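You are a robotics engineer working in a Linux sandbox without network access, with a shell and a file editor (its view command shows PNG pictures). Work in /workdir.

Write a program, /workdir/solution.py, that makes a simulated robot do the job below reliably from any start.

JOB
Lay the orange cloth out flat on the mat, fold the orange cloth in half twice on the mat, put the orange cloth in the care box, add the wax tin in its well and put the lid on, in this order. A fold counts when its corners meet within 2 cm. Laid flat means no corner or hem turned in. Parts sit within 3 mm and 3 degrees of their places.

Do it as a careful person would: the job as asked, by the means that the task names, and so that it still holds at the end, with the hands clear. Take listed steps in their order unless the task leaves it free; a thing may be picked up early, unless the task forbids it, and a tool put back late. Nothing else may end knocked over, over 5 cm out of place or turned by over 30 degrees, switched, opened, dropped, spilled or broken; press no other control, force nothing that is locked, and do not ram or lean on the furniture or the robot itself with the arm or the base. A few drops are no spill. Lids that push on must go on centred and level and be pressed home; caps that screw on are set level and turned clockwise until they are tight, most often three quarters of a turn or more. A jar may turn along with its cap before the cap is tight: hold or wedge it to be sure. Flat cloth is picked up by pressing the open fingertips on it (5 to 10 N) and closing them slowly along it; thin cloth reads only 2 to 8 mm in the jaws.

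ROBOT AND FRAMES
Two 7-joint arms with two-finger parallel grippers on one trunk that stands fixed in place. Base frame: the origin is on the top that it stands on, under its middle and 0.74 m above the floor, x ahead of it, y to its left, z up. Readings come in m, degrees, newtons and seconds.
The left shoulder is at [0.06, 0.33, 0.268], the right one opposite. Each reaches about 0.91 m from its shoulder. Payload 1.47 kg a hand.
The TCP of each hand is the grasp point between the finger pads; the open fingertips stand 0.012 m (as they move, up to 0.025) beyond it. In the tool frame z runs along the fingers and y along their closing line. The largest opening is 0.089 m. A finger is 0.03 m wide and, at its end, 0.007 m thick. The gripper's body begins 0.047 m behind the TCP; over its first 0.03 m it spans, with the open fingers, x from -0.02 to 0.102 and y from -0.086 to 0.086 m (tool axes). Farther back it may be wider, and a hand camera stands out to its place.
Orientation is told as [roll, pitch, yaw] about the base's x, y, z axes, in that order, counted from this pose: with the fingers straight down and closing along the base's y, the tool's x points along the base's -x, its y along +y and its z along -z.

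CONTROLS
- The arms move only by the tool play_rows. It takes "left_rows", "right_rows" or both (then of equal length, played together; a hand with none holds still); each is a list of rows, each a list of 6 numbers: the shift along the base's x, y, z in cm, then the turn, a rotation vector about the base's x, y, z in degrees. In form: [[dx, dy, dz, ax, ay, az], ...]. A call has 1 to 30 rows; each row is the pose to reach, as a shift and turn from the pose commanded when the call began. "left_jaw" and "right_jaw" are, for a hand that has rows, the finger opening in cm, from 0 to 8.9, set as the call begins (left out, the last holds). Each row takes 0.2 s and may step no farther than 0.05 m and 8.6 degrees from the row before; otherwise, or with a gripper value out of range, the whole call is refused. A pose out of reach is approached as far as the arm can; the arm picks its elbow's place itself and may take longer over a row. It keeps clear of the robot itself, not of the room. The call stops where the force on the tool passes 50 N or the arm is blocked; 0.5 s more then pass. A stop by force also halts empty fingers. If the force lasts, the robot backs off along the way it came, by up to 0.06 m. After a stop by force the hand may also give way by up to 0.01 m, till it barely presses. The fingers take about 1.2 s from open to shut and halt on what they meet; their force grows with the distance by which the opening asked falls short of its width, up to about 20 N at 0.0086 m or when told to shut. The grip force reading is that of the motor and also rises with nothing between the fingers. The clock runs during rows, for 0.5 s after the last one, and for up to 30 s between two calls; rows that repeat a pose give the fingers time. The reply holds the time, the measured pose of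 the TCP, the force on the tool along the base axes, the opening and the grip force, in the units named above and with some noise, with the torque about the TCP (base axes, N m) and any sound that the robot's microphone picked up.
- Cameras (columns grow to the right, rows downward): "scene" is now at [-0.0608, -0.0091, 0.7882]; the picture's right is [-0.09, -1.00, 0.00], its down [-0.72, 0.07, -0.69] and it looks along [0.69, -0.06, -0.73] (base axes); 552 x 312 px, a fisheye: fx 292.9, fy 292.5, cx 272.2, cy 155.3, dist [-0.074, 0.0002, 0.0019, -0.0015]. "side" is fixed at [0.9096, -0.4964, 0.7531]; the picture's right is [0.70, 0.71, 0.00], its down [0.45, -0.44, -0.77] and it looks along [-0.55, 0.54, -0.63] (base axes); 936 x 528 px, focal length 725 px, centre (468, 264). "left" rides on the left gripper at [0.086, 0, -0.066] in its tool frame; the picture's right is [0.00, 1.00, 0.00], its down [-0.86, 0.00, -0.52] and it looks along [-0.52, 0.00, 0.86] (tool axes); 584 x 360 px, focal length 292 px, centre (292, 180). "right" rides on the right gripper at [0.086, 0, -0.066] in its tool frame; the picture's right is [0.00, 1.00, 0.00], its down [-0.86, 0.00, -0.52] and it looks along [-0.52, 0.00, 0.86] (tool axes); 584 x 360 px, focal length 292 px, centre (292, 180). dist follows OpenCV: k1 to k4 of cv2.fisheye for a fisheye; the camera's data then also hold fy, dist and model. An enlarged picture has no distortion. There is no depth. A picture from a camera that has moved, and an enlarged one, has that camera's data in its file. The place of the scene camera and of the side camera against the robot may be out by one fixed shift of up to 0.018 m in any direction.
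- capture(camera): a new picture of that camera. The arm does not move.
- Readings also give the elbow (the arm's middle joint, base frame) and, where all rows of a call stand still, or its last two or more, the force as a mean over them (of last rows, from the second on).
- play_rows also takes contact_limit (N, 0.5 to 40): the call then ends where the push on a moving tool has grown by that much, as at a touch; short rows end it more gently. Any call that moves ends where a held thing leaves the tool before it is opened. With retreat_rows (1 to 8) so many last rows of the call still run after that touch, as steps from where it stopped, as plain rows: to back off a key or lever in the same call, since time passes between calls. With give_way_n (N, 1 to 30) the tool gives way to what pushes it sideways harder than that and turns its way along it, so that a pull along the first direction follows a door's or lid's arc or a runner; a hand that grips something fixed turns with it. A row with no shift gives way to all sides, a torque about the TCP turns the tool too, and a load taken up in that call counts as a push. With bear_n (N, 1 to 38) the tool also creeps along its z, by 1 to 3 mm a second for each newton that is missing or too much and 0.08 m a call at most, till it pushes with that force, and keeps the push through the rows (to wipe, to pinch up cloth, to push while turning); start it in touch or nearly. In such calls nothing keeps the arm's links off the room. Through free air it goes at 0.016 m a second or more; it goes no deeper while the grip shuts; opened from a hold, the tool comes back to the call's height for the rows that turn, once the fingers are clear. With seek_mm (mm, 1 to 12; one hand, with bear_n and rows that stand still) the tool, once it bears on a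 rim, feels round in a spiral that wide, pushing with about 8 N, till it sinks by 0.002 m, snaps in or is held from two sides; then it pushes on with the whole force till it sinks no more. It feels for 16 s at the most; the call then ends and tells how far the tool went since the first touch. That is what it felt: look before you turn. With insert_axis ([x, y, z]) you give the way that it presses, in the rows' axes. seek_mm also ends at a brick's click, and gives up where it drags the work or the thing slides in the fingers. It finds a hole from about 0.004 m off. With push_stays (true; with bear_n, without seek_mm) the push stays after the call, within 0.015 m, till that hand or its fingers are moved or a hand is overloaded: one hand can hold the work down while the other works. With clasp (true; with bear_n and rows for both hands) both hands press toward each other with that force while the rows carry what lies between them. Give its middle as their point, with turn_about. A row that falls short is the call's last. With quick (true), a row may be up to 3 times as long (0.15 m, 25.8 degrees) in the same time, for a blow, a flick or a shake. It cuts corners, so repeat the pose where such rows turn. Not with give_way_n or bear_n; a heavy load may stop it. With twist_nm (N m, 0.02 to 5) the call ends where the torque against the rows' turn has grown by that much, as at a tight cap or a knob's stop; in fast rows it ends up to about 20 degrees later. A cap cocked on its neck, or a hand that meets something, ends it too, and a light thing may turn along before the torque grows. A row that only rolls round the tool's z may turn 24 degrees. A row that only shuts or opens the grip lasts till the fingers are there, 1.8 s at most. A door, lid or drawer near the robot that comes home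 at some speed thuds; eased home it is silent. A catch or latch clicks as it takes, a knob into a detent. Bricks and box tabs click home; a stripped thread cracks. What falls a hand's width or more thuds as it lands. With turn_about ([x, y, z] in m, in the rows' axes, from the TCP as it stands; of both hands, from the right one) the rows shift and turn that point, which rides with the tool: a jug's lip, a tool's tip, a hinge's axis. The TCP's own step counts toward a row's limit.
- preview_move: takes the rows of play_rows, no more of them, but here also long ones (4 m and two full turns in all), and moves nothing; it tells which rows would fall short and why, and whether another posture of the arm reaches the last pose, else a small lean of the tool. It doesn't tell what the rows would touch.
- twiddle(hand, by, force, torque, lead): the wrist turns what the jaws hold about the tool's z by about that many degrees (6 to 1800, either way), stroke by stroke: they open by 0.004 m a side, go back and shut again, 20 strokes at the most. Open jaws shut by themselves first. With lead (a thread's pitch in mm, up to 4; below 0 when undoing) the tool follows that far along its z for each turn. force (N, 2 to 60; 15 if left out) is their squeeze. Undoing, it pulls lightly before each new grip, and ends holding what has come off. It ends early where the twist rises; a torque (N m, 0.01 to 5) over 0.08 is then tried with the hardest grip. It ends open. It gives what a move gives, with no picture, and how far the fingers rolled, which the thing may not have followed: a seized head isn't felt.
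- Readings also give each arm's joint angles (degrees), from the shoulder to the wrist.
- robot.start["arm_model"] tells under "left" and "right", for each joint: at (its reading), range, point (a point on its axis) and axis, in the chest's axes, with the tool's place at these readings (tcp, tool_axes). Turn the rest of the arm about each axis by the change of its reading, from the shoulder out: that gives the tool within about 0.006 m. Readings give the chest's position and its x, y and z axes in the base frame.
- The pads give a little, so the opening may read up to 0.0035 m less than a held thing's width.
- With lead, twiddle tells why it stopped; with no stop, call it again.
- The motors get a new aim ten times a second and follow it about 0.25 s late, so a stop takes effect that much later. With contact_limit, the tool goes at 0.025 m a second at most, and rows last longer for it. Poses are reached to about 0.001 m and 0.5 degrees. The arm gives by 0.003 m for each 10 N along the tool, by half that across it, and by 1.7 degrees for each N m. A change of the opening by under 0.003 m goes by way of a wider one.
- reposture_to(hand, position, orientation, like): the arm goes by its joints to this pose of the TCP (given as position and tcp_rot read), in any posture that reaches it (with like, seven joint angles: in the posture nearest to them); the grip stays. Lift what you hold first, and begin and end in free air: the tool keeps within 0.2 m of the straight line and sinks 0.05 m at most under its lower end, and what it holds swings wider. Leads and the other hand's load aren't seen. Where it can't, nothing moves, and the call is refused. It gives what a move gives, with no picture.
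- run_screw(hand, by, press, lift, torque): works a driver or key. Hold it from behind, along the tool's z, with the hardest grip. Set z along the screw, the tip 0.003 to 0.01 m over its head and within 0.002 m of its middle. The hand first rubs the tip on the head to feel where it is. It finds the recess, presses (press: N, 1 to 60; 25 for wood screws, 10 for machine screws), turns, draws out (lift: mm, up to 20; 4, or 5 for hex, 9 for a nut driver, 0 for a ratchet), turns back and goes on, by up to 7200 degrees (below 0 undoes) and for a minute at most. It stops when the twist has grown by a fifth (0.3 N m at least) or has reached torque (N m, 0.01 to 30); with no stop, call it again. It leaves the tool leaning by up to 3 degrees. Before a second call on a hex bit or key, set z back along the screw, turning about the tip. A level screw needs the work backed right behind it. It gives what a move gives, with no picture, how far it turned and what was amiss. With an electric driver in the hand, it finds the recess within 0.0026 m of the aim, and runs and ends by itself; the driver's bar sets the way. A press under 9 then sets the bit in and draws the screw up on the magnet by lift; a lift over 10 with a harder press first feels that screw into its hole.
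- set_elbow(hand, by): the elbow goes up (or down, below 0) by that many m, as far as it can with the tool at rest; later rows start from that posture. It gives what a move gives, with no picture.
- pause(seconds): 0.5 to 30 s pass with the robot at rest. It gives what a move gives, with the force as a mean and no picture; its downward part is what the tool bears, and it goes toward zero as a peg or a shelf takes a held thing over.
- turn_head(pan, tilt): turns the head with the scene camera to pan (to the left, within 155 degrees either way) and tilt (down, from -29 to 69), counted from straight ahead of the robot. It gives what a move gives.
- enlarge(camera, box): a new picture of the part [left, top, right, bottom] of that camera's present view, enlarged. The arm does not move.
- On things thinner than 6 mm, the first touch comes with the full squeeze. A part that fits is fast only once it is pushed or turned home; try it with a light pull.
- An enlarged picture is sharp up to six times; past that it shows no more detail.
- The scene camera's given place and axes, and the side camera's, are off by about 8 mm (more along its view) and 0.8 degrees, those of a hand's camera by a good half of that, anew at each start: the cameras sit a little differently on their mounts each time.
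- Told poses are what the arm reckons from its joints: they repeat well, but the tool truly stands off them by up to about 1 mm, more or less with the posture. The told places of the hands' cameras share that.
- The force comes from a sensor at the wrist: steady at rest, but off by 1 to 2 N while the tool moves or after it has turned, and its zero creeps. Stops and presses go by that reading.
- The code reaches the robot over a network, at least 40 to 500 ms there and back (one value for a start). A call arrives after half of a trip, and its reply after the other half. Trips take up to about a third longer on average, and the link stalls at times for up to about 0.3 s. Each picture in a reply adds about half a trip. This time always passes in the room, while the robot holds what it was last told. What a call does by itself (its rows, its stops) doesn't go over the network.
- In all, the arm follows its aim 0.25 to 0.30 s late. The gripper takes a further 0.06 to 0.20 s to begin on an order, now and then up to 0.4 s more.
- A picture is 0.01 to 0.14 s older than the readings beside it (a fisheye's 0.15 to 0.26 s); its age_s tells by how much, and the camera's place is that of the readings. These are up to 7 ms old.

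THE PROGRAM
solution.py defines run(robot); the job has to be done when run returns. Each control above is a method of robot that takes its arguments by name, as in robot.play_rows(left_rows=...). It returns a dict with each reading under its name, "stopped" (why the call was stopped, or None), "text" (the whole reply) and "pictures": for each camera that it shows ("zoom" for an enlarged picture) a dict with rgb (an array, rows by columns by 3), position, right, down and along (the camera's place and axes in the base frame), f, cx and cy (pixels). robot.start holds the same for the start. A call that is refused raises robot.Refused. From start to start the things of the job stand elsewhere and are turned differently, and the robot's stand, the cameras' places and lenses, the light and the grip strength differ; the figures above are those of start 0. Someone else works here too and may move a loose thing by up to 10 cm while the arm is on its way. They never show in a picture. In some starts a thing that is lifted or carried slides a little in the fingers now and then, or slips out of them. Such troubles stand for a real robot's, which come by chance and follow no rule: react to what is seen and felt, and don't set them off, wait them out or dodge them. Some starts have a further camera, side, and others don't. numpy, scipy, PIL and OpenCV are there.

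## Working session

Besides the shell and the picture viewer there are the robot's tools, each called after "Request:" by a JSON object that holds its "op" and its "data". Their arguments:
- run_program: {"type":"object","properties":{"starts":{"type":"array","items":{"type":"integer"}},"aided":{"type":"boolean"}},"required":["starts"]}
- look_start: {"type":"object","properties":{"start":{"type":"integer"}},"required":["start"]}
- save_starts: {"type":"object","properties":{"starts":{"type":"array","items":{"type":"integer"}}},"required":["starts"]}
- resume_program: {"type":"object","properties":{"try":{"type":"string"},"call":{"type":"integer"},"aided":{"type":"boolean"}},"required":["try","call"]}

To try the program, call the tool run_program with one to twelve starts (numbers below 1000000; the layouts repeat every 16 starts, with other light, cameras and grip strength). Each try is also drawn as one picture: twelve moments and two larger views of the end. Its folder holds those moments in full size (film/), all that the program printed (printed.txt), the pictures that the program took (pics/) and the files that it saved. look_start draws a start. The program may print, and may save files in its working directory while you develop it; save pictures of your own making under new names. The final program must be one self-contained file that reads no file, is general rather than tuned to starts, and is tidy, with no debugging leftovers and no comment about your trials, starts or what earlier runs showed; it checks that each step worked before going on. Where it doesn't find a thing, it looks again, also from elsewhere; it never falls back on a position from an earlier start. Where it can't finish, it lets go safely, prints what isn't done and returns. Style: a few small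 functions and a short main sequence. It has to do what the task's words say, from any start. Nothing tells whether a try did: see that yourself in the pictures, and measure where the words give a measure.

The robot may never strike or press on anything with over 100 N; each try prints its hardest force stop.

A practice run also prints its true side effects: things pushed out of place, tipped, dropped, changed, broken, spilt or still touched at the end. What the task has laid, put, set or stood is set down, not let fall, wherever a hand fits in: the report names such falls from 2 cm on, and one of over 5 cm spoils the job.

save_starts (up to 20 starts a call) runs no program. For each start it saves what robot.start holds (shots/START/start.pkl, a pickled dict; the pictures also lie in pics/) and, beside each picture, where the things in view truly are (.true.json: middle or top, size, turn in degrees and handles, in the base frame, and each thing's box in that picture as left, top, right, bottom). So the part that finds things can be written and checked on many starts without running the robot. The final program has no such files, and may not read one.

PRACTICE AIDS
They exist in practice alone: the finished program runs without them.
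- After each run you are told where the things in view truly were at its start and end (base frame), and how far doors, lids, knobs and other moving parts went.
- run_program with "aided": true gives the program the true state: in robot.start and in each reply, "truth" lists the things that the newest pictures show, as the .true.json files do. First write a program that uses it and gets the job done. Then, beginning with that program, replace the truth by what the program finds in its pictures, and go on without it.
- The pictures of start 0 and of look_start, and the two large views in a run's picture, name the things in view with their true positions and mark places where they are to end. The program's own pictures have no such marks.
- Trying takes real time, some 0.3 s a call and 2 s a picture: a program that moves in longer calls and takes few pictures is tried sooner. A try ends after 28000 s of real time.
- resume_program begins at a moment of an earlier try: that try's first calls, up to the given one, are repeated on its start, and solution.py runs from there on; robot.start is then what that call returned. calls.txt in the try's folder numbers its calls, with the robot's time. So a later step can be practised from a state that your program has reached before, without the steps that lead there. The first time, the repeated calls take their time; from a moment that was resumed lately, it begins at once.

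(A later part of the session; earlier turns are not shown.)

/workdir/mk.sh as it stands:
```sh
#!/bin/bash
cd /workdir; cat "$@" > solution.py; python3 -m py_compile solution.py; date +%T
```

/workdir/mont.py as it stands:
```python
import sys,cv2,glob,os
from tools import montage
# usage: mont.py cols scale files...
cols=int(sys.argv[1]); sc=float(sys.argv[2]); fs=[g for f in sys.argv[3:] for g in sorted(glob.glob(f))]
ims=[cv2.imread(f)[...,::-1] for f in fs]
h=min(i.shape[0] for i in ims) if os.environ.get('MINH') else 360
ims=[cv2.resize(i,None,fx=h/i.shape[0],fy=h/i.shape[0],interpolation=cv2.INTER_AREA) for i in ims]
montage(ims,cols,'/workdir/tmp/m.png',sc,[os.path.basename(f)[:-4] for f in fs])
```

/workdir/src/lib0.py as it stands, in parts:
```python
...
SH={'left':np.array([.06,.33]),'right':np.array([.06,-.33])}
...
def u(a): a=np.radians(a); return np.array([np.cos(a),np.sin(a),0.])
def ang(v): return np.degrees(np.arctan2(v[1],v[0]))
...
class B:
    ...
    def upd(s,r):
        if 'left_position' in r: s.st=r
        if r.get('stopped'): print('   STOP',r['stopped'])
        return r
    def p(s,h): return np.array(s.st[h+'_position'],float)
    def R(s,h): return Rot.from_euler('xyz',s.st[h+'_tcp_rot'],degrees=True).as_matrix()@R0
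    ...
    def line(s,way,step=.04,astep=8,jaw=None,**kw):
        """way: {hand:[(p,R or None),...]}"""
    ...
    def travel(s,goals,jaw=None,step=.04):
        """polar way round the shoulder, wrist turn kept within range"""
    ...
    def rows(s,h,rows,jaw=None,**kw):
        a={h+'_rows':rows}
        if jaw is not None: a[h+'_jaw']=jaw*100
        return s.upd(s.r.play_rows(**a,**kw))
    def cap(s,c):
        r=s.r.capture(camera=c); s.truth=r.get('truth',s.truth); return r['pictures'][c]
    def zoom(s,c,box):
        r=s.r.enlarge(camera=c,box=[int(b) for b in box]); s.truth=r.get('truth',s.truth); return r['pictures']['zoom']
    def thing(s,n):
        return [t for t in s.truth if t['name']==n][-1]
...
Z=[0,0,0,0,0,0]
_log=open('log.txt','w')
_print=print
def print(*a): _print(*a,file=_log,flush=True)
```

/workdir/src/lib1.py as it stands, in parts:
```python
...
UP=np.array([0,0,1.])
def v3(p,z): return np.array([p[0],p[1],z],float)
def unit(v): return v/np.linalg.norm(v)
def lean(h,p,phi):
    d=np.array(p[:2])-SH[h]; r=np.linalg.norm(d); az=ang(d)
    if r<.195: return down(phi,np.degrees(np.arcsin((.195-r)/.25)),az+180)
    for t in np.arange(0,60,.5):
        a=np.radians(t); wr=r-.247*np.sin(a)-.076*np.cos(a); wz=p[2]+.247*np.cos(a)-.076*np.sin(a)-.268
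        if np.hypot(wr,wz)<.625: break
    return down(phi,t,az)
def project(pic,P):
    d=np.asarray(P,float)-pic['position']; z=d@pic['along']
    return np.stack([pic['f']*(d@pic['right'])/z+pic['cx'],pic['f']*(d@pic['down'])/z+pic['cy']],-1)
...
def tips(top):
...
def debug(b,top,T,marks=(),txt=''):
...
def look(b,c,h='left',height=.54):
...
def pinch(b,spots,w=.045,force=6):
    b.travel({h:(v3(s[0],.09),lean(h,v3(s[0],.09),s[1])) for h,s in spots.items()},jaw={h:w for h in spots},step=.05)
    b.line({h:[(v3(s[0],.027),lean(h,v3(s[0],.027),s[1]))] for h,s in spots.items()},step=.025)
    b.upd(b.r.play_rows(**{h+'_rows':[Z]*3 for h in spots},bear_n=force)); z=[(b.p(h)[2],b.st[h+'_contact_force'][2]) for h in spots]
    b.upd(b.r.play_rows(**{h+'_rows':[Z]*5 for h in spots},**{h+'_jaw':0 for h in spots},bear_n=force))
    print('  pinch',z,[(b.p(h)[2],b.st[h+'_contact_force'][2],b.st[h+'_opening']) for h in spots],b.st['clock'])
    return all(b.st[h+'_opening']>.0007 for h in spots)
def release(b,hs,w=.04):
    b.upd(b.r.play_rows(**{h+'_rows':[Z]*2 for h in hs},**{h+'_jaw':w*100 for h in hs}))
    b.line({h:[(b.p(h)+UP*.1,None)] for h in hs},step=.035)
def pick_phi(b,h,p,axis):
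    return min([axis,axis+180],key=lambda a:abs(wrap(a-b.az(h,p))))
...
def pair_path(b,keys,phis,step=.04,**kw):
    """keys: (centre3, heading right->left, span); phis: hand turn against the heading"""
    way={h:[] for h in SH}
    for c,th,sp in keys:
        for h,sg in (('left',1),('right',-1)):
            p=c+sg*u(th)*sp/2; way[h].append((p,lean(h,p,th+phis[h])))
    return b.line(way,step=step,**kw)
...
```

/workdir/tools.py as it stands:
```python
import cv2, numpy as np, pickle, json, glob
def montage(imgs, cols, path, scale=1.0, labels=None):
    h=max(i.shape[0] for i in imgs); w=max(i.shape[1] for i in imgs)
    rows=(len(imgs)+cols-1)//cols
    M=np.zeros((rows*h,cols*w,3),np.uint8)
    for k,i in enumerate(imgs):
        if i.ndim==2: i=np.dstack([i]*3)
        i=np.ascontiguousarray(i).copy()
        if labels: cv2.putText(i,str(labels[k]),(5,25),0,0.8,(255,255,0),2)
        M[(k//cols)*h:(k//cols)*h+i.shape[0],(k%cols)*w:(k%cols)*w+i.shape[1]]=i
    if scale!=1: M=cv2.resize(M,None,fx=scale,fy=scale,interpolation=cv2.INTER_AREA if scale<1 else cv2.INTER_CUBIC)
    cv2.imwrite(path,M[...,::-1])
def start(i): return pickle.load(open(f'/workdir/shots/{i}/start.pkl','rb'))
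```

View /workdir/tmp/m.png

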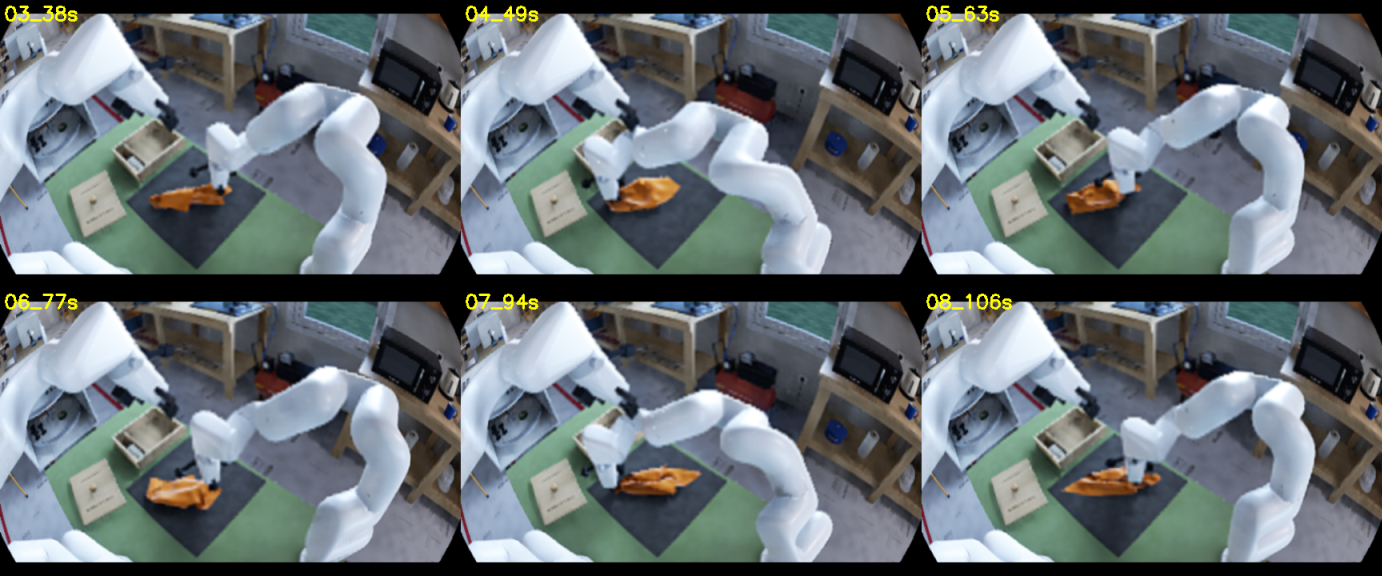

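```bash
cd /workdir; cat > src/lib2.py <<'E'
def sidezoom(b,p,half=.07):
    if not hasattr(b,'sp'): b.sp=b.cap('side')
    c=project(b.sp,np.array(p,float)); d=np.linalg.norm(b.sp['position']-p); k=half*b.sp['f']/d
    return b.zoom('side',[max(0,c[0]-k*1.77),max(0,c[1]-k),min(935,c[0]+k*1.77),min(527,c[1]+k)])
def own(b,tag=''):
    t=b.thing('orange cloth'); print('  own',tag,t['own_corners'],t['lies_open'],t['top_z']); return np.array(t['own_corners'])
def both(b,hs,rows,jaw=None,**kw):
    a={h+'_rows':np.round(rows[h] if isinstance(rows,dict) else rows,3).tolist() for h in hs}
    if jaw is not None: a.update({h+'_jaw':jaw*100 for h in hs})
    return b.upd(b.r.play_rows(**a,**kw))
def slide(v,n): return [[v[0]*100*(k+1)/n,v[1]*100*(k+1)/n,0,0,0,0] for k in range(n)]
def st(b,tag): print('  ',tag,[(b.st[h+'_position'],b.st[h+'_contact_force'],b.st[h+'_opening']) for h in SH],b.st['clock'])
E
cat > src/e5.py <<'E'
def run(robot):
    b=B(robot); b.st=robot.play_rows(left_rows=[Z]); O=np.array([.32,.145]); es=90
    b.cap('left'); C=own(b); cc=C.mean(0)
    side=-1
    cr,cl=C[0][:2],C[1][:2]; w=.05
    br,bl=u(45)[:2],u(-45)[:2]
    pr,pl=cr+br*.034,cl+bl*.034
    phis={'left':-45,'right':45}
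    pinch(b,{'left':(pl,45),'right':(pr,135)},w)
    b.cap('left');b.cap('right'); sidezoom(b,v3(pr,.02)); own(b,'pinched')
    th=ang(pl-pr); sp=np.linalg.norm(pl-pr); c=(pl+pr)/2; mid=O+[.1,0]
    pair_path(b,[(v3(c+[.03,0],.15),th,sp),(v3(mid,.36),es,sp)],phis,.05)
    pair_path(b,[(v3(mid,.36),es,.40)],phis,.01,contact_limit=2); st(b,'taut')
    sp=np.linalg.norm(b.p('left')-b.p('right'))-.006; print(sp)
    sidezoom(b,v3(mid,.25),.18); own(b,'hang')
    d=np.array([-1.,0]); end=O+d*.122
    pair_path(b,[(v3(end-d*k,z),es,sp) for k,z in ((.29,.35),(.27,.29),(.2,.2),(.11,.11),(.04,.05),(0,.034))],phis,.035)
    both(b,SH,[Z]*3,bear_n=4); st(b,'down'); sidezoom(b,b.p('right')); own(b,'down')
    both(b,SH,{'left':slide(-bl*.02,5),'right':slide(-br*.02,5)},jaw=w,bear_n=4); st(b,'open'); sidezoom(b,b.p('right')); own(b,'open')
    b.line({h:[(b.p(h)+UP*.1,None)] for h in SH},step=.035);b.cap('left');b.cap('right')
    top=look(b,O); debug(b,top,tips(top)[0])
E
./mk.sh src/lib0.py src/lib1.py src/lib2.py src/e5.py
```

```text
06:45:46
```

Request:
{"op": "resume_program", "data": {"try": "runs/007_start9", "call": 69, "aided": true}}

```text
start 9: the program ran to its end; ended at 224 s after 24 calls; force stops 0; side effects: none; picture: runs/008_start9/film.png
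truly, at the start (base frame, m): orange cloth middle [0.372, -0.189, 0.017], its own corners [[0.357, -0.3, 0.001], [0.364, -0.204, 0.001], [0.281, -0.125, 0.001], [0.492, -0.16, 0.001]], 33% lying open; mat top [0.29, 0.18, 0.003], turned 90.0 degrees; care box top [0.359, 0.505, 0.005], turned 90.0 degrees; wax tin middle [0.153, -0.107, 0.016], turned -87.0 degrees; box lid middle [0.009, 0.589, 0.02], turned 49.0 degrees; care box middle [0.329, 0.505, 0.028], turned 90.0 degrees; oil flask middle [0.233, 0.474, 0.018], turned 90.0 degrees
truly, at the end (base frame, m): orange cloth middle [0.334, 0.135, 0.005], its own corners [[0.208, -0.015, 0.004], [0.194, 0.275, 0.004], [0.428, 0.28, 0.004], [0.427, -0.008, 0.004]], 86% lying open; mat top [0.29, 0.18, 0.003], turned 90.0 degrees; care box top [0.359, 0.505, 0.005], turned 90.0 degrees; wax tin middle [0.144, -0.116, 0.016], turned -89.0 degrees; box lid middle [0.009, 0.589, 0.02], turned 49.0 degrees
```

```bash
cd /workdir; D=$(ls -d runs/008*); sed 's/np.float64//g' $D/log.txt | cut -c1-170; python3 mont.py 4 0.75 $(ls $D/pics/*.png | grep -v side | grep -v 000_ | tail -n +2) $D/dbg*
```

```text
  own  [[0.204, -0.018, 0.004], [0.198, 0.269, 0.004], [0.428, 0.28, 0.004], [0.427, -0.008, 0.004]] 0.87 0.019
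  pinch [((0.0278), 5.0), ((0.0274), 6.6)] [((0.029), 4.0, 0.0), ((0.0293), 4.5, 0.0003)] 192.5
  own pinched [[0.21, -0.011, 0.004], [0.199, 0.275, 0.004], [0.428, 0.28, 0.004], [0.427, -0.008, 0.004]] 0.86 0.022
   STOP stopped in row 3 (left hand): the held thing left the tool; the commanded pose is now the measured one
   taut [([0.4194, 0.3448, 0.3598], [-0.1, 0.2, -0.1], 0.0), ([0.4189, -0.0564, 0.3587], [0.0, -0.1, 0.0], 0.0003)] 210.6
0.39520181953724987
  own hang [[0.208, -0.015, 0.004], [0.194, 0.275, 0.004], [0.428, 0.28, 0.004], [0.427, -0.008, 0.004]] 0.86 0.022
   down [([0.1978, 0.3428, 0.0307], [-0.1, 0.0, -0.1], 0.0), ([0.1976, -0.0523, 0.0292], [-0.1, -0.1, 0.2], 0.0003)] 216.1
  own down [[0.208, -0.015, 0.004], [0.194, 0.275, 0.004], [0.428, 0.28, 0.004], [0.427, -0.008, 0.004]] 0.86 0.022
   open [([0.1839, 0.3559, 0.0308], [0.1, -1.7, 6.5], 0.0508), ([0.1844, -0.0657, 0.0229], [1.3, 0.9, 2.7], 0.0496)] 218.0
  own open [[0.208, -0.015, 0.004], [0.194, 0.275, 0.004], [0.428, 0.28, 0.004], [0.427, -0.008, 0.004]] 0.86 0.022
  cloth [[0.208, -0.015, 0.004], [0.194, 0.275, 0.004], [0.428, 0.28, 0.004], [0.427, -0.008, 0.004]] 0.86 0.022 area 0.852 t 223.9
```

View /workdir/tmp/m.png

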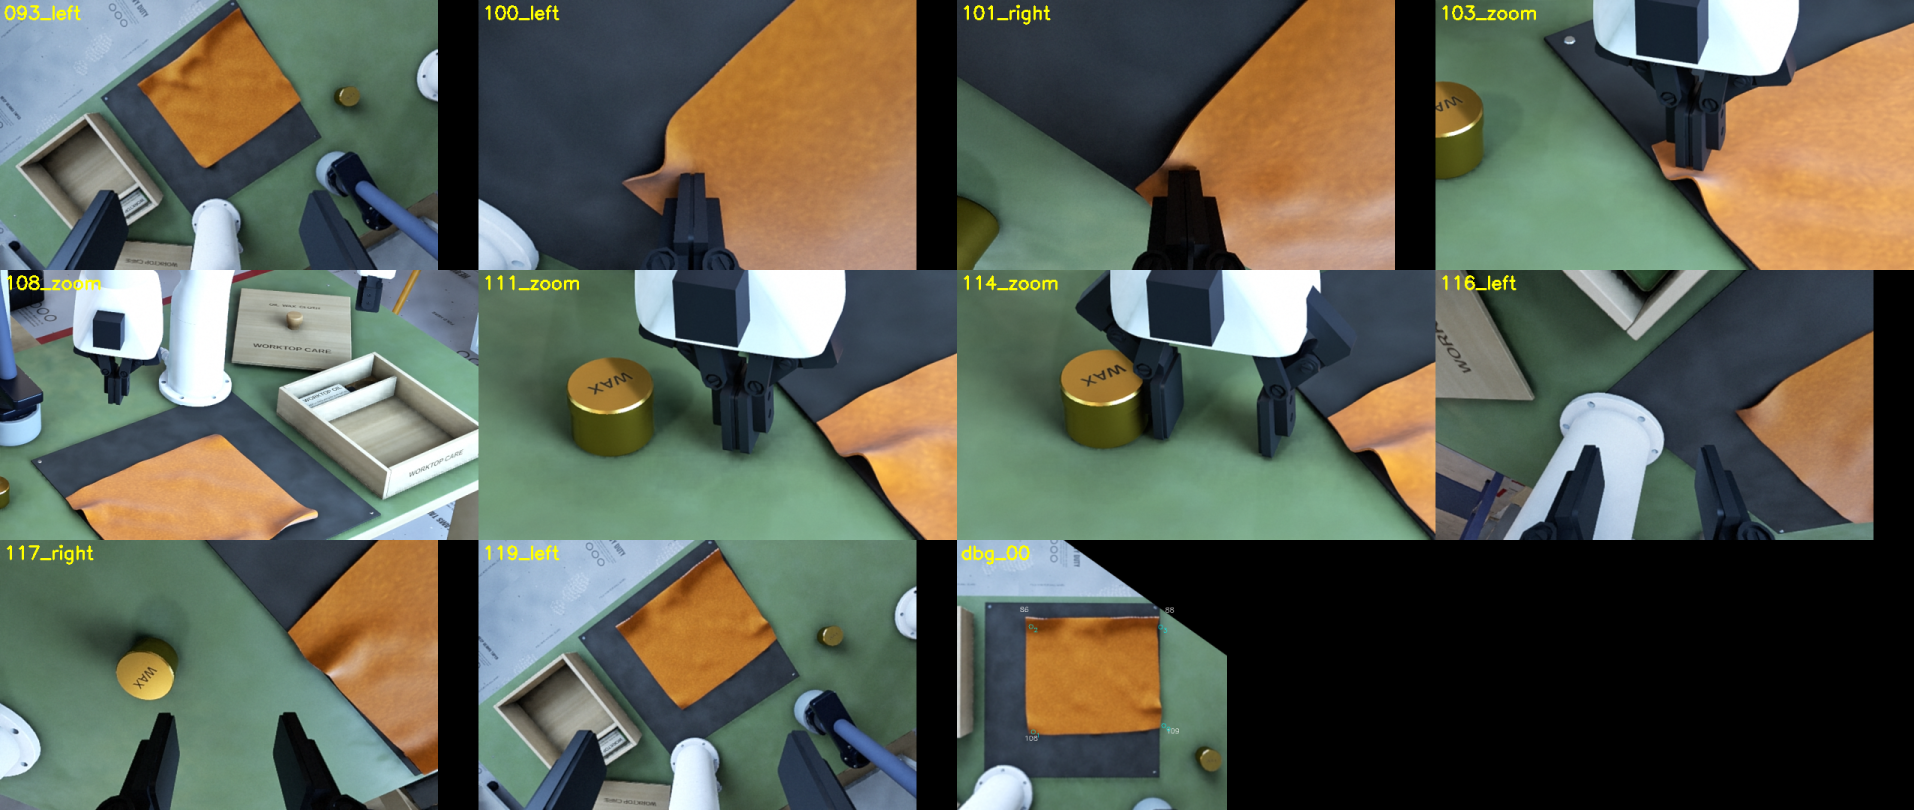

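```bash
cd /workdir; cat > src/e6.py <<'E'
def tpinch(b,spots,w,F,steps=1,roll=0,tag=''):
    """spots {hand:(xy, closing heading from outer to inner finger)}"""
    G={}
    for h,(p,c) in spots.items():
        phi=pick_phi(b,h,p,c+90); R=lean(h,v3(p,.027),phi); G[h]=(p,Rot.from_rotvec(np.radians(roll)*u(c-90)).as_matrix()@R)
    b.travel({h:(v3(p,.07),R) for h,(p,R) in G.items()},jaw={h:w for h in spots},step=.05)
    ext=.025-.013*(w/.089)**3
    b.line({h:[(v3(p,ext+.006),R)] for h,(p,R) in G.items()},step=.025)
    both(b,G,[Z]*3,bear_n=F); z=[(float(b.p(h)[2]),b.st[h+'_contact_force'][2]) for h in G]; t0=b.st['clock']
    for k in range(steps): both(b,G,[Z]*(5 if steps==1 else 1),jaw=w*(1-(k+1)/steps),bear_n=F)
    print(tag,'w',w,'F',F,'steps',steps,'roll',roll,z,'->',[(float(b.p(h)[2]),b.st[h+'_contact_force'][2],b.st[h+'_opening']) for h in G],round(b.st['clock']-t0,1))
    for h in G: b.cap(h)
    both(b,G,[Z]*4,jaw=w,bear_n=4)
    b.line({h:[(v3(b.p(h),.07),None)] for h in G},step=.035)
    for h in G: b.cap(h)
def run(robot):
    b=B(robot); b.st=robot.play_rows(left_rows=[Z])
    A=np.array
    tpinch(b,{'left':(A([.38,.235]),-90),'right':(A([.38,.025]),90)},.05,9,1,tag='side edges, both on')
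    tpinch(b,{'left':(A([.31,.235]),-90),'right':(A([.31,.025]),90)},.05,6,5,tag='side edges, both on')
    tpinch(b,{'left':(A([.212,.235]),0),'right':(A([.215,.02]),0)},.05,6,1,roll=3,tag='near edge, outer off')
    tpinch(b,{'left':(A([.30,.14]),0)},.05,6,1,tag='interior')
E
./mk.sh src/lib0.py src/lib1.py src/lib2.py src/e6.py
```

```text
06:54:52
```

Request:
{"op": "resume_program", "data": {"try": "runs/007_start9", "call": 69, "aided": true}}

```text
start 9: the program ran to its end; ended at 235 s after 43 calls; force stops 2, the hardest at 72 N; side effects: none; picture: runs/009_start9/film.png
truly, at the start (base frame, m): orange cloth middle [0.372, -0.189, 0.017], its own corners [[0.357, -0.3, 0.001], [0.364, -0.204, 0.001], [0.281, -0.125, 0.001], [0.492, -0.16, 0.001]], 33% lying open; mat top [0.29, 0.18, 0.003], turned 90.0 degrees; care box top [0.359, 0.505, 0.005], turned 90.0 degrees; wax tin middle [0.153, -0.107, 0.016], turned -87.0 degrees; box lid middle [0.009, 0.589, 0.02], turned 49.0 degrees; care box middle [0.329, 0.505, 0.028], turned 90.0 degrees; oil flask middle [0.233, 0.474, 0.018], turned 90.0 degrees
truly, at the end (base frame, m): orange cloth middle [0.329, 0.137, 0.007], its own corners [[0.194, -0.004, 0.004], [0.235, 0.265, 0.004], [0.426, 0.282, 0.004], [0.427, -0.006, 0.004]], 78% lying open; mat top [0.29, 0.18, 0.003], turned 90.0 degrees; care box top [0.359, 0.505, 0.005], turned 90.0 degrees; wax tin middle [0.153, -0.107, 0.016], turned -87.0 degrees; box lid middle [0.009, 0.589, 0.02], turned 49.0 degrees; oil flask middle [0.233, 0.474, 0.018], turned 90.0 degrees; care box middle [0.329, 0.505, 0.028], turned 90.0 degrees
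```

```bash
cd /workdir; D=$(ls -d runs/009*); sed 's/np.float64//g' $D/log.txt | cut -c1-170; python3 mont.py 4 0.65 $(ls $D/pics/*.png | grep -v side | grep -v 000_ | tail -n 14)
```

```text
side edges, both on w 0.05 F 9 steps 1 roll 0 [(0.0267, 12.5), (0.0273, 11.7)] -> [(0.0292, 10.3, 0.0024), (0.0295, 7.5, 0.0024)] 4.0
side edges, both on w 0.05 F 6 steps 5 roll 0 [(0.027, 6.6), (0.0274, 10.5)] -> [(0.0298, 1.3, 0.0024), (0.0296, 9.1, 0.0024)] 9.1
near edge, outer off w 0.05 F 6 steps 1 roll 3 [(0.0262, 10.9), (0.0285, 2.7)] -> [(0.0293, 5.6, 0.0024), (0.035, 6.9, 0.002)] 2.6
   STOP stopped in row 3 (right hand): the force on the tool passed its limit at 72 N (the readings are from after the stop) (hand on the other arm); the commanded pose i
   STOP stopped in row 5 (right hand): the force on the tool passed its limit at 61 N (the readings are from after the stop) (hand on the other arm); the commanded pose i
interior w 0.05 F 6 steps 1 roll 0 [(0.0288, 0.0)] -> [(0.0298, 5.6, 0.0027)] 6.5
```

View /workdir/tmp/m.png

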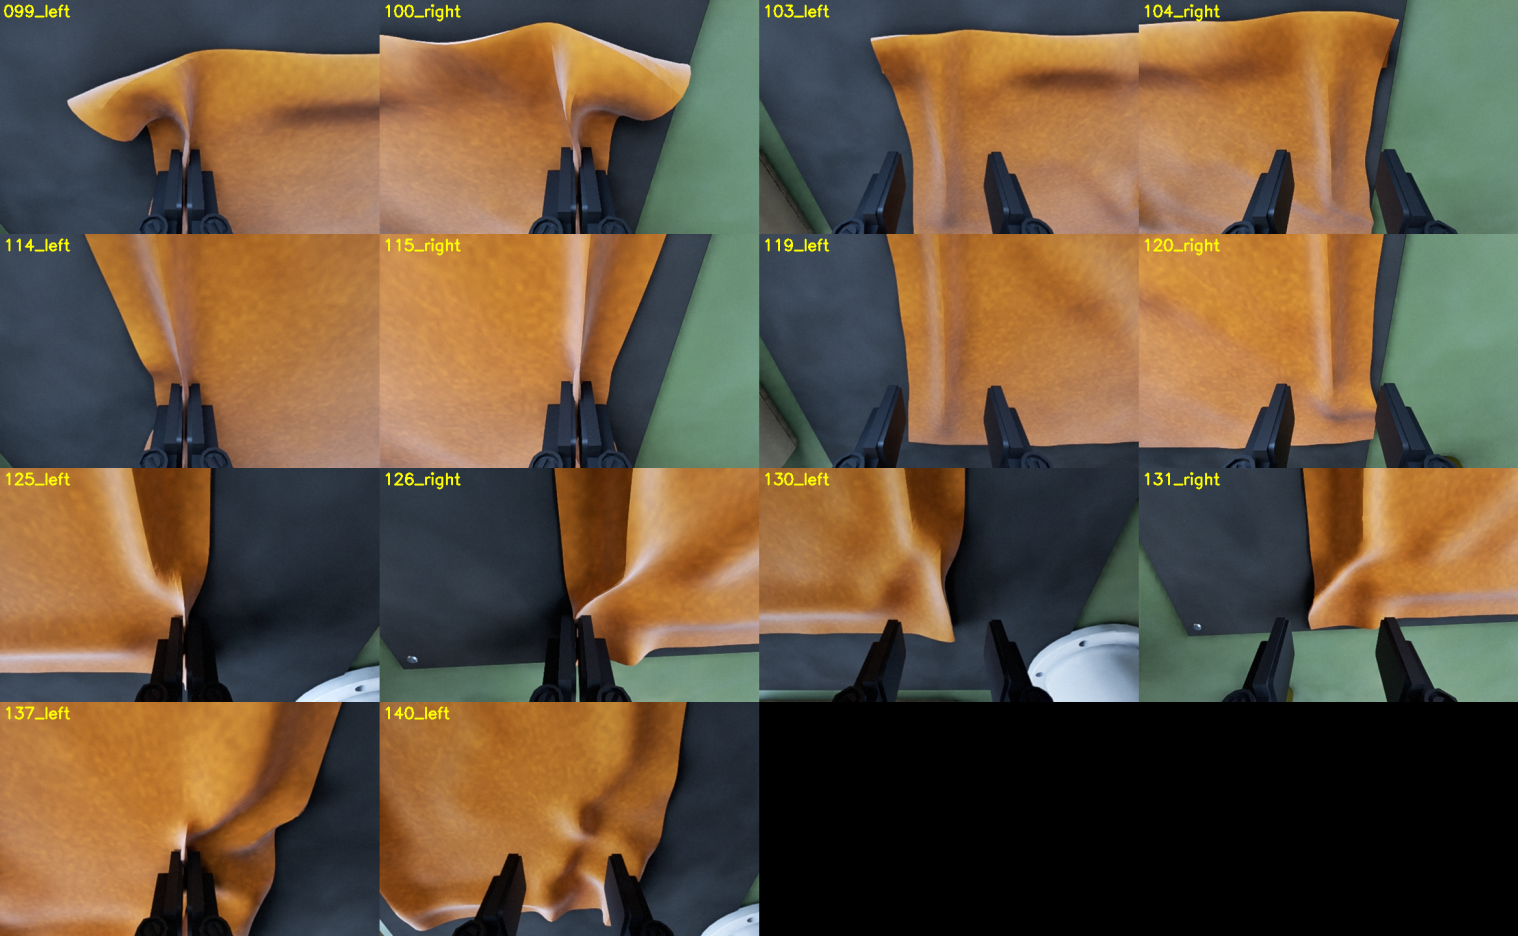

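```bash
cd /workdir; python3 - <<'E'
s=open('src/e6.py').read()
open('src/lib3.py','w').write(s[:s.index('def run')]+'''
def wipe(b,spots,F=3,w=0.,n=5):
    """spots {hand:(xy, vector, phi)}"""
    ext=.025-.013*(w/.089)**3
    b.travel({h:(v3(s[0],.06),lean(h,v3(s[0],.03),s[2])) for h,s in spots.items()},jaw={h:w for h in spots},step=.05)
    b.line({h:[(v3(s[0],ext+.006),None)] for h,s in spots.items()},step=.025)
    both(b,spots,[Z]*2,bear_n=F); f0=[(float(b.p(h)[2]),b.st[h+'_contact_force']) for h in spots]
    both(b,spots,{h:slide(s[1],n) for h,s in spots.items()},bear_n=F)
    print('wipe',f0,[(float(b.p(h)[2]),b.st[h+'_contact_force']) for h in spots])
    b.line({h:[(v3(b.p(h),.07),None)] for h in spots},step=.035)
    for h in spots: b.cap(h)
    own(b)
''')
E
cat > src/e7.py <<'E'
def run(robot):
    b=B(robot); b.st=robot.play_rows(left_rows=[Z])
    A=np.array
    wipe(b,{'left':(A([.405,.25]),A([-.06,0]),90),'right':(A([.405,.02]),A([-.06,0]),90)})
    C=own(b)
    wipe(b,{'left':(C[2][:2]+[-.012,-.018],A([.05,.005]),90),'right':(C[3][:2]+[-.012,.018],A([.05,-.005]),90)})
    C=own(b)
    tpinch(b,{'left':(C[1][:2]+[.018,-.025],-90),'right':(C[0][:2]+[.018,.025],90)},.03,6,1,tag='corner, along edge')
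    C=own(b)
    wipe(b,{'left':(C[1][:2]+[.015,-.005],A([0,.02]),0),'right':(C[0][:2]+[.015,.005],A([0,-.02]),0)})
    top=look(b,A([.32,.145])); debug(b,top,tips(top)[0])
E
./mk.sh src/lib[0-3].py src/e7.py
```

```text
06:59:00
```

Request:
{"op": "resume_program", "data": {"try": "runs/007_start9", "call": 69, "aided": true}}

```text
start 9: the program ran to its end; ended at 215 s after 34 calls; force stops 0; side effects: none; picture: runs/010_start9/film.png
truly, at the start (base frame, m): orange cloth middle [0.372, -0.189, 0.017], its own corners [[0.357, -0.3, 0.001], [0.364, -0.204, 0.001], [0.281, -0.125, 0.001], [0.492, -0.16, 0.001]], 33% lying open; mat top [0.29, 0.18, 0.003], turned 90.0 degrees; care box top [0.359, 0.505, 0.005], turned 90.0 degrees; wax tin middle [0.153, -0.107, 0.016], turned -87.0 degrees; box lid middle [0.009, 0.589, 0.02], turned 49.0 degrees; care box middle [0.329, 0.505, 0.028], turned 90.0 degrees; oil flask middle [0.233, 0.474, 0.018], turned 90.0 degrees
truly, at the end (base frame, m): orange cloth middle [0.341, 0.133, 0.005], its own corners [[0.204, -0.019, 0.004], [0.198, 0.269, 0.004], [0.454, 0.285, 0.004], [0.454, -0.011, 0.004]], 95% lying open; mat top [0.29, 0.18, 0.003], turned 90.0 degrees; care box top [0.359, 0.505, 0.005], turned 90.0 degrees; wax tin middle [0.153, -0.107, 0.016], turned -87.0 degrees; box lid middle [0.009, 0.589, 0.02], turned 49.0 degrees
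```

```bash
cd /workdir; D=$(ls -d runs/010*); sed 's/np.float64//g' $D/log.txt | cut -c1-170 | uniq; python3 mont.py 4 0.65 $(ls $D/pics/*.png | grep -v side | grep -v 000_ | tail -n 11) $D/dbg*
```

```text
wipe [(0.0288, [-0.4, -0.1, 1.6]), (0.0292, [-0.8, -0.5, 3.0])] [(0.0289, [3.2, 0.2, 3.7]), (0.0291, [2.2, 0.3, 2.6])]
  own  [[0.204, -0.018, 0.011], [0.198, 0.269, 0.004], [0.41, 0.28, 0.004], [0.413, -0.008, 0.004]] 0.76 0.03
wipe [(0.0292, [0.4, -0.2, 0.3]), (0.0301, [-0.3, -0.1, 2.6])] [(0.029, [-0.7, -1.2, 2.0]), (0.029, [-3.0, 0.0, 3.3])]
  own  [[0.204, -0.018, 0.008], [0.198, 0.269, 0.004], [0.454, 0.285, 0.004], [0.454, -0.011, 0.004]] 0.95 0.016
corner, along edge w 0.03 F 6 steps 1 roll 0 [(0.0625, 0.3), (0.0422, -0.3)] -> [(0.0644, 0.3, 0.0), (0.0296, 0.2, 0.0)] 2.2
   STOP stopped in row 1 (left hand): the arm was blocked; the commanded pose is now the measured one
  own  [[0.204, -0.019, 0.004], [0.198, 0.269, 0.004], [0.454, 0.285, 0.004], [0.454, -0.011, 0.004]] 0.95 0.016
   STOP stopped in row 5 (left hand): the arm was blocked; the commanded pose is now the measured one
wipe [(0.0602, [0.0, -0.2, 0.2]), (0.0431, [-0.5, 0.1, -0.3])] [(0.0786, [0.1, 0.0, 0.0]), (0.0356, [-0.3, 0.2, -0.5])]
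  own  [[0.204, -0.019, 0.004], [0.198, 0.269, 0.004], [0.454, 0.285, 0.004], [0.454, -0.011, 0.004]] 0.95 0.016
  cloth [[0.204, -0.019, 0.004], [0.198, 0.269, 0.004], [0.454, 0.285, 0.004], [0.454, -0.011, 0.004]] 0.95 0.016 area 0.919 t 214.5
```

View /workdir/tmp/m.png

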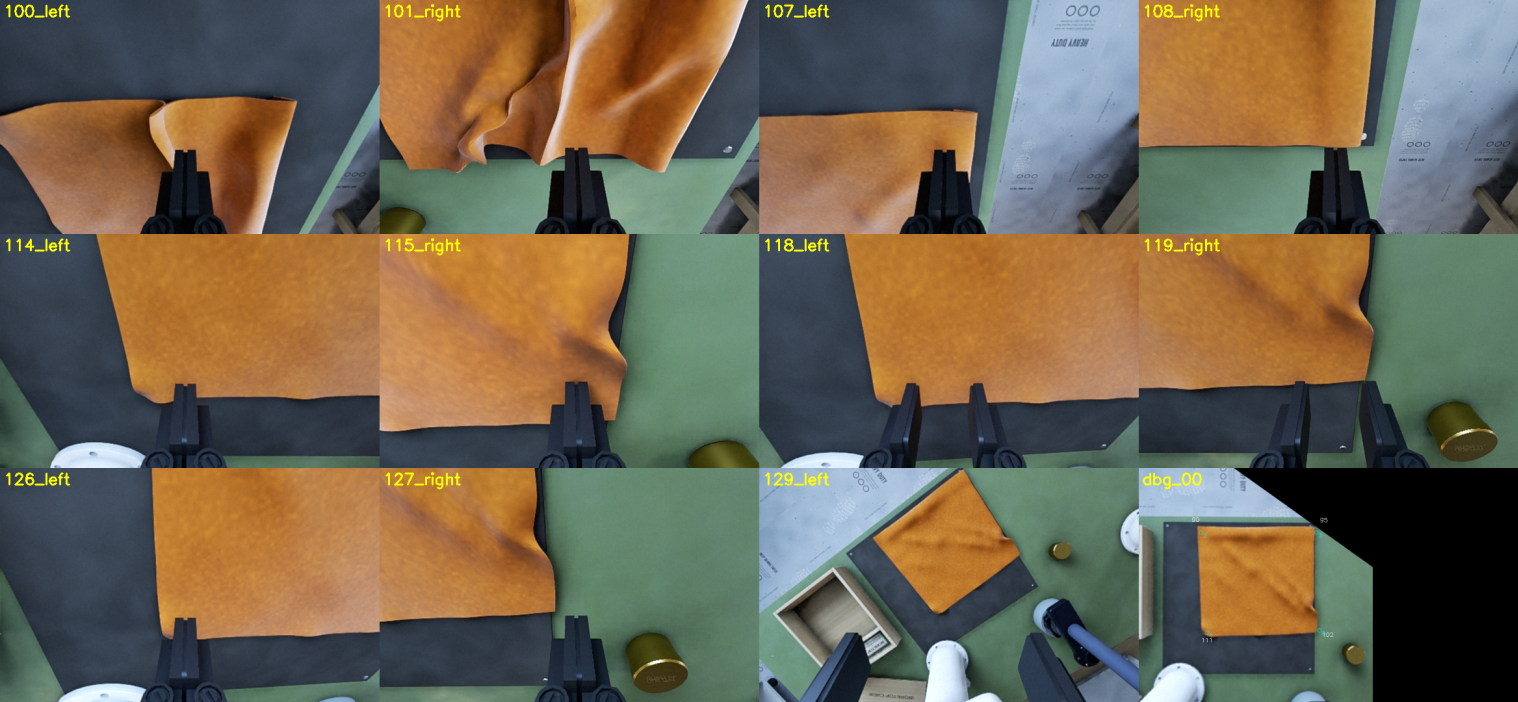

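```bash
cd /workdir; python3 - <<'E'
s=open('src/lib0.py').read()
s=s.replace("        if 'left_position' in r: s.st=r\n","""        if 'left_position' in r:
            s.st=r; _tr.write('%.1f '%r['clock']+' | '.join('%s %s F%s o%s q%s'%tuple(r[h+k] for k in ('_position','_tcp_rot','_contact_force','_opening','_joint angles')) for h in SH)+'\\n'); _tr.flush()
""")
s=s.replace("_log=open('log.txt','w')","_log=open('log.txt','w'); _tr=open('trace.txt','w')")
s=s.replace("print('   STOP',r['stopped'])","print('   STOP',r['clock'],r['stopped'][:110])")
open('src/lib0.py','w').write(s)
E
cat > src/e8.py <<'E'
def lay_edge(b,cr,cl,O,es,side,w=.04,ins=.03,fw=.014,pics=True):
    e=unit(cl-cr); th=ang(e); n=side*u(th+90)[:2]
    pr,pl=cr+e*ins+n*fw,cl-e*ins+n*fw
    phis={'left':-90,'right':-90}
    ok=pinch(b,{'left':(pl,th-90),'right':(pr,th-90)},w,8)
    if pics: b.cap('left');b.cap('right')
    if not ok: release(b,SH); return
    sp=np.linalg.norm(pl-pr); c=(pl+pr)/2; d=-side*u(es+90)[:2]; end=O+d*.136; mid=end-d*(.29 if side<0 else .27)
    pair_path(b,[(v3(c+(mid-c)*.3,.17),th,sp),(v3(mid,.36),es,sp)],phis,.05)
    pair_path(b,[(v3(mid,.36),es,.30)],phis,.01,contact_limit=2); st(b,'taut')
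    sp=np.linalg.norm(b.p('left')-b.p('right'))-.004; print(sp)
    if pics: sidezoom(b,v3(mid,.22),.18); own(b,'hang')
    pair_path(b,[(v3(end-d*k,z),es,s) for k,z,s in ((.26,.3,sp),(.19,.2,sp),(.1,.11,sp),(.03,.05,sp),(0,.042,sp),(0,.031,sp-.02))],phis,.035)
    both(b,SH,[Z]*2,bear_n=6); st(b,'down')
    if pics: b.cap('left');b.cap('right'); own(b,'down')
    E=u(es)[:2]
    both(b,SH,[Z]*1,jaw=.009,bear_n=6)
    both(b,SH,{'left':slide(E*.04+d*.008,6),'right':slide(-E*.04+d*.008,6)},bear_n=6); st(b,'open')
    b.line({h:[(b.p(h)+UP*.06,None)] for h in SH},step=.035)
    if pics: b.cap('left');b.cap('right')
    top=look(b,O); debug(b,top,tips(top)[0]); return top
def run(robot):
    b=B(robot); b.st=robot.play_rows(left_rows=[Z]); O=np.array([.32,.145]); es=90
    b.cap('left'); C=own(b)
    lay_edge(b,C[0][:2],C[1][:2]+[0,.006],O,es,-1)
    C=own(b)
    lay_edge(b,C[3][:2],C[2][:2],O,es,1)
E
./mk.sh src/lib[0-3].py src/e8.py
```

```text
07:01:29
```

Request:
{"op": "resume_program", "data": {"try": "runs/007_start9", "call": 69, "aided": true}}

```text
start 9: the program ran to its end; ended at 222 s after 31 calls; force stops 0; side effects: none; picture: runs/011_start9/film.png
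truly, at the start (base frame, m): orange cloth middle [0.372, -0.189, 0.017], its own corners [[0.357, -0.3, 0.001], [0.364, -0.204, 0.001], [0.281, -0.125, 0.001], [0.492, -0.16, 0.001]], 33% lying open; mat top [0.29, 0.18, 0.003], turned 90.0 degrees; care box top [0.359, 0.505, 0.005], turned 90.0 degrees; wax tin middle [0.153, -0.107, 0.016], turned -87.0 degrees; box lid middle [0.009, 0.589, 0.02], turned 49.0 degrees; care box middle [0.329, 0.505, 0.028], turned 90.0 degrees; oil flask middle [0.233, 0.474, 0.018], turned 90.0 degrees
truly, at the end (base frame, m): orange cloth middle [0.311, 0.269, 0.014], its own corners [[0.224, 0.331, 0.004], [0.252, 0.308, 0.013], [0.49, 0.311, 0.004], [0.26, 0.201, 0.026]], 42% lying open; mat top [0.29, 0.18, 0.003], turned 90.0 degrees; care box top [0.359, 0.505, 0.005], turned 90.0 degrees; wax tin middle [0.153, -0.107, 0.016], turned -87.0 degrees; box lid middle [0.009, 0.589, 0.02], turned 49.0 degrees
```

```bash
cd /workdir; D=$(ls -d runs/011*); sed 's/np.float64//g' $D/log.txt | cut -c1-170 | uniq; cut -d'|' -f1 $D/trace.txt | sed 's/F\[[^]]*\]//' | head -12; python3 mont.py 4 0.65 $(ls $D/pics/*.png | grep -v side | grep -v 000_ | tail -n +2) 
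```

```text
  own  [[0.204, -0.018, 0.004], [0.198, 0.269, 0.004], [0.428, 0.28, 0.004], [0.427, -0.008, 0.004]] 0.87 0.019
  pinch [((0.0295), 9.1), ((0.0285), 7.9)] [((0.0297), 16.3, 0.0003), ((0.029), 4.8, 0.0003)] 190.2
  own  [[0.205, -0.015, 0.004], [0.197, 0.275, 0.004], [0.428, 0.28, 0.004], [0.427, -0.008, 0.004]] 0.85 0.019
  pinch [((0.0293), 8.1), ((0.029), 8.1)] [((0.0301), 7.7, 0.0024), ((0.03), 7.6, 0.0032)] 205.3
   STOP 209.7 stopped in row 3 (right hand): the held thing left the tool; the commanded pose is now the measured one
   taut [([0.1854, 0.2708, 0.358], [0.3, 0.1, -0.2], 0.0015), ([0.1848, 0.0193, 0.3578], [0.4, -0.3, 0.0], 0.0)] 209.7
0.247500795227371
  own hang [[0.224, 0.345, 0.004], [0.232, 0.294, 0.101], [0.189, 0.298, 0.334], [0.197, 0.166, 0.075]] 0.12 0.348
   down [([0.4559, 0.2593, 0.0315], [-1.1, 1.9, 5.9], 0.0015), ([0.4563, 0.0314, 0.0274], [-1.1, -0.8, 2.9], 0.0)] 214.8
  own down [[0.224, 0.331, 0.004], [0.249, 0.311, 0.013], [0.485, 0.29, 0.02], [0.255, 0.199, 0.029]] 0.4 0.04
   open [([0.4641, 0.2957, 0.0312], [-1.1, -4.5, 6.0], 0.0092), ([0.4634, -0.0048, 0.0277], [-2.7, 4.1, 5.9], 0.008)] 218.0
  cloth [[0.224, 0.331, 0.004], [0.252, 0.308, 0.013], [0.49, 0.311, 0.004], [0.26, 0.201, 0.026]] 0.42 0.04 area 0.395 t 222.1
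181.0 [0.2118, 0.2459, 0.0894] [-2.1, -4.2, -178.9]  o0.0405 q[29.4, -52.8, -1.1, 180.0, -0.8, 57.5, 30.3] 
182.5 [0.2124, 0.2441, 0.0295] [-1.9, -3.9, -178.8]  o0.0411 q[58.5, -40.5, -50.2, 181.2, -47.6, 43.4, 58.4] 
183.8 [0.2124, 0.2438, 0.0295] [-2.0, -3.9, -178.7]  o0.0408 q[58.7, -40.4, -50.0, 181.2, -47.5, 43.4, 58.6] 
190.2 [0.214, 0.2446, 0.0297] [-2.2, -3.6, -178.9]  o0.0003 q[58.2, -40.3, -49.5, 181.2, -47.6, 43.2, 58.4] 
193.0 [0.2139, 0.2447, 0.0302] [-2.3, -3.5, -178.9]  o0.0393 q[58.1, -40.6, -49.2, 181.2, -47.5, 43.5, 58.4] 
194.5 [0.2134, 0.2449, 0.1281] [-2.3, -3.8, -178.9]  o0.0393 q[60.0, -66.3, -34.1, 173.6, -30.7, 75.6, 56.7] 
196.3 [0.4141, 0.2504, 0.0895] [-0.2, -0.4, 179.9]  o0.0393 q[86.1, -20.5, -75.2, 147.7, -30.3, 42.3, 35.3] 
197.6 [0.4147, 0.2497, 0.0293] [-0.1, 0.3, 179.9]  o0.0396 q[118.0, -15.7, -110.1, 149.7, -32.6, 28.4, 36.5] 
198.9 [0.4145, 0.2496, 0.0293] [-0.1, 0.5, 179.9]  o0.0396 q[118.0, -15.5, -110.0, 149.9, -32.7, 28.1, 36.6] 
205.3 [0.4151, 0.2496, 0.0301] [-0.2, 0.4, 179.9]  o0.0024 q[118.0, -15.6, -109.9, 149.6, -32.6, 28.5, 36.6] 
208.3 [0.1846, 0.2586, 0.3569] [-5.7, -10.3, -179.5]  o0.0015 q[62.6, -57.8, -15.5, 134.4, -8.5, 112.9, 52.9] 
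209.7 [0.1854, 0.2708, 0.358] [-5.1, -11.7, -179.6]  o0.0015 q[61.8, -58.7, -17.1, 134.0, -8.8, 114.4, 51.2] 
```

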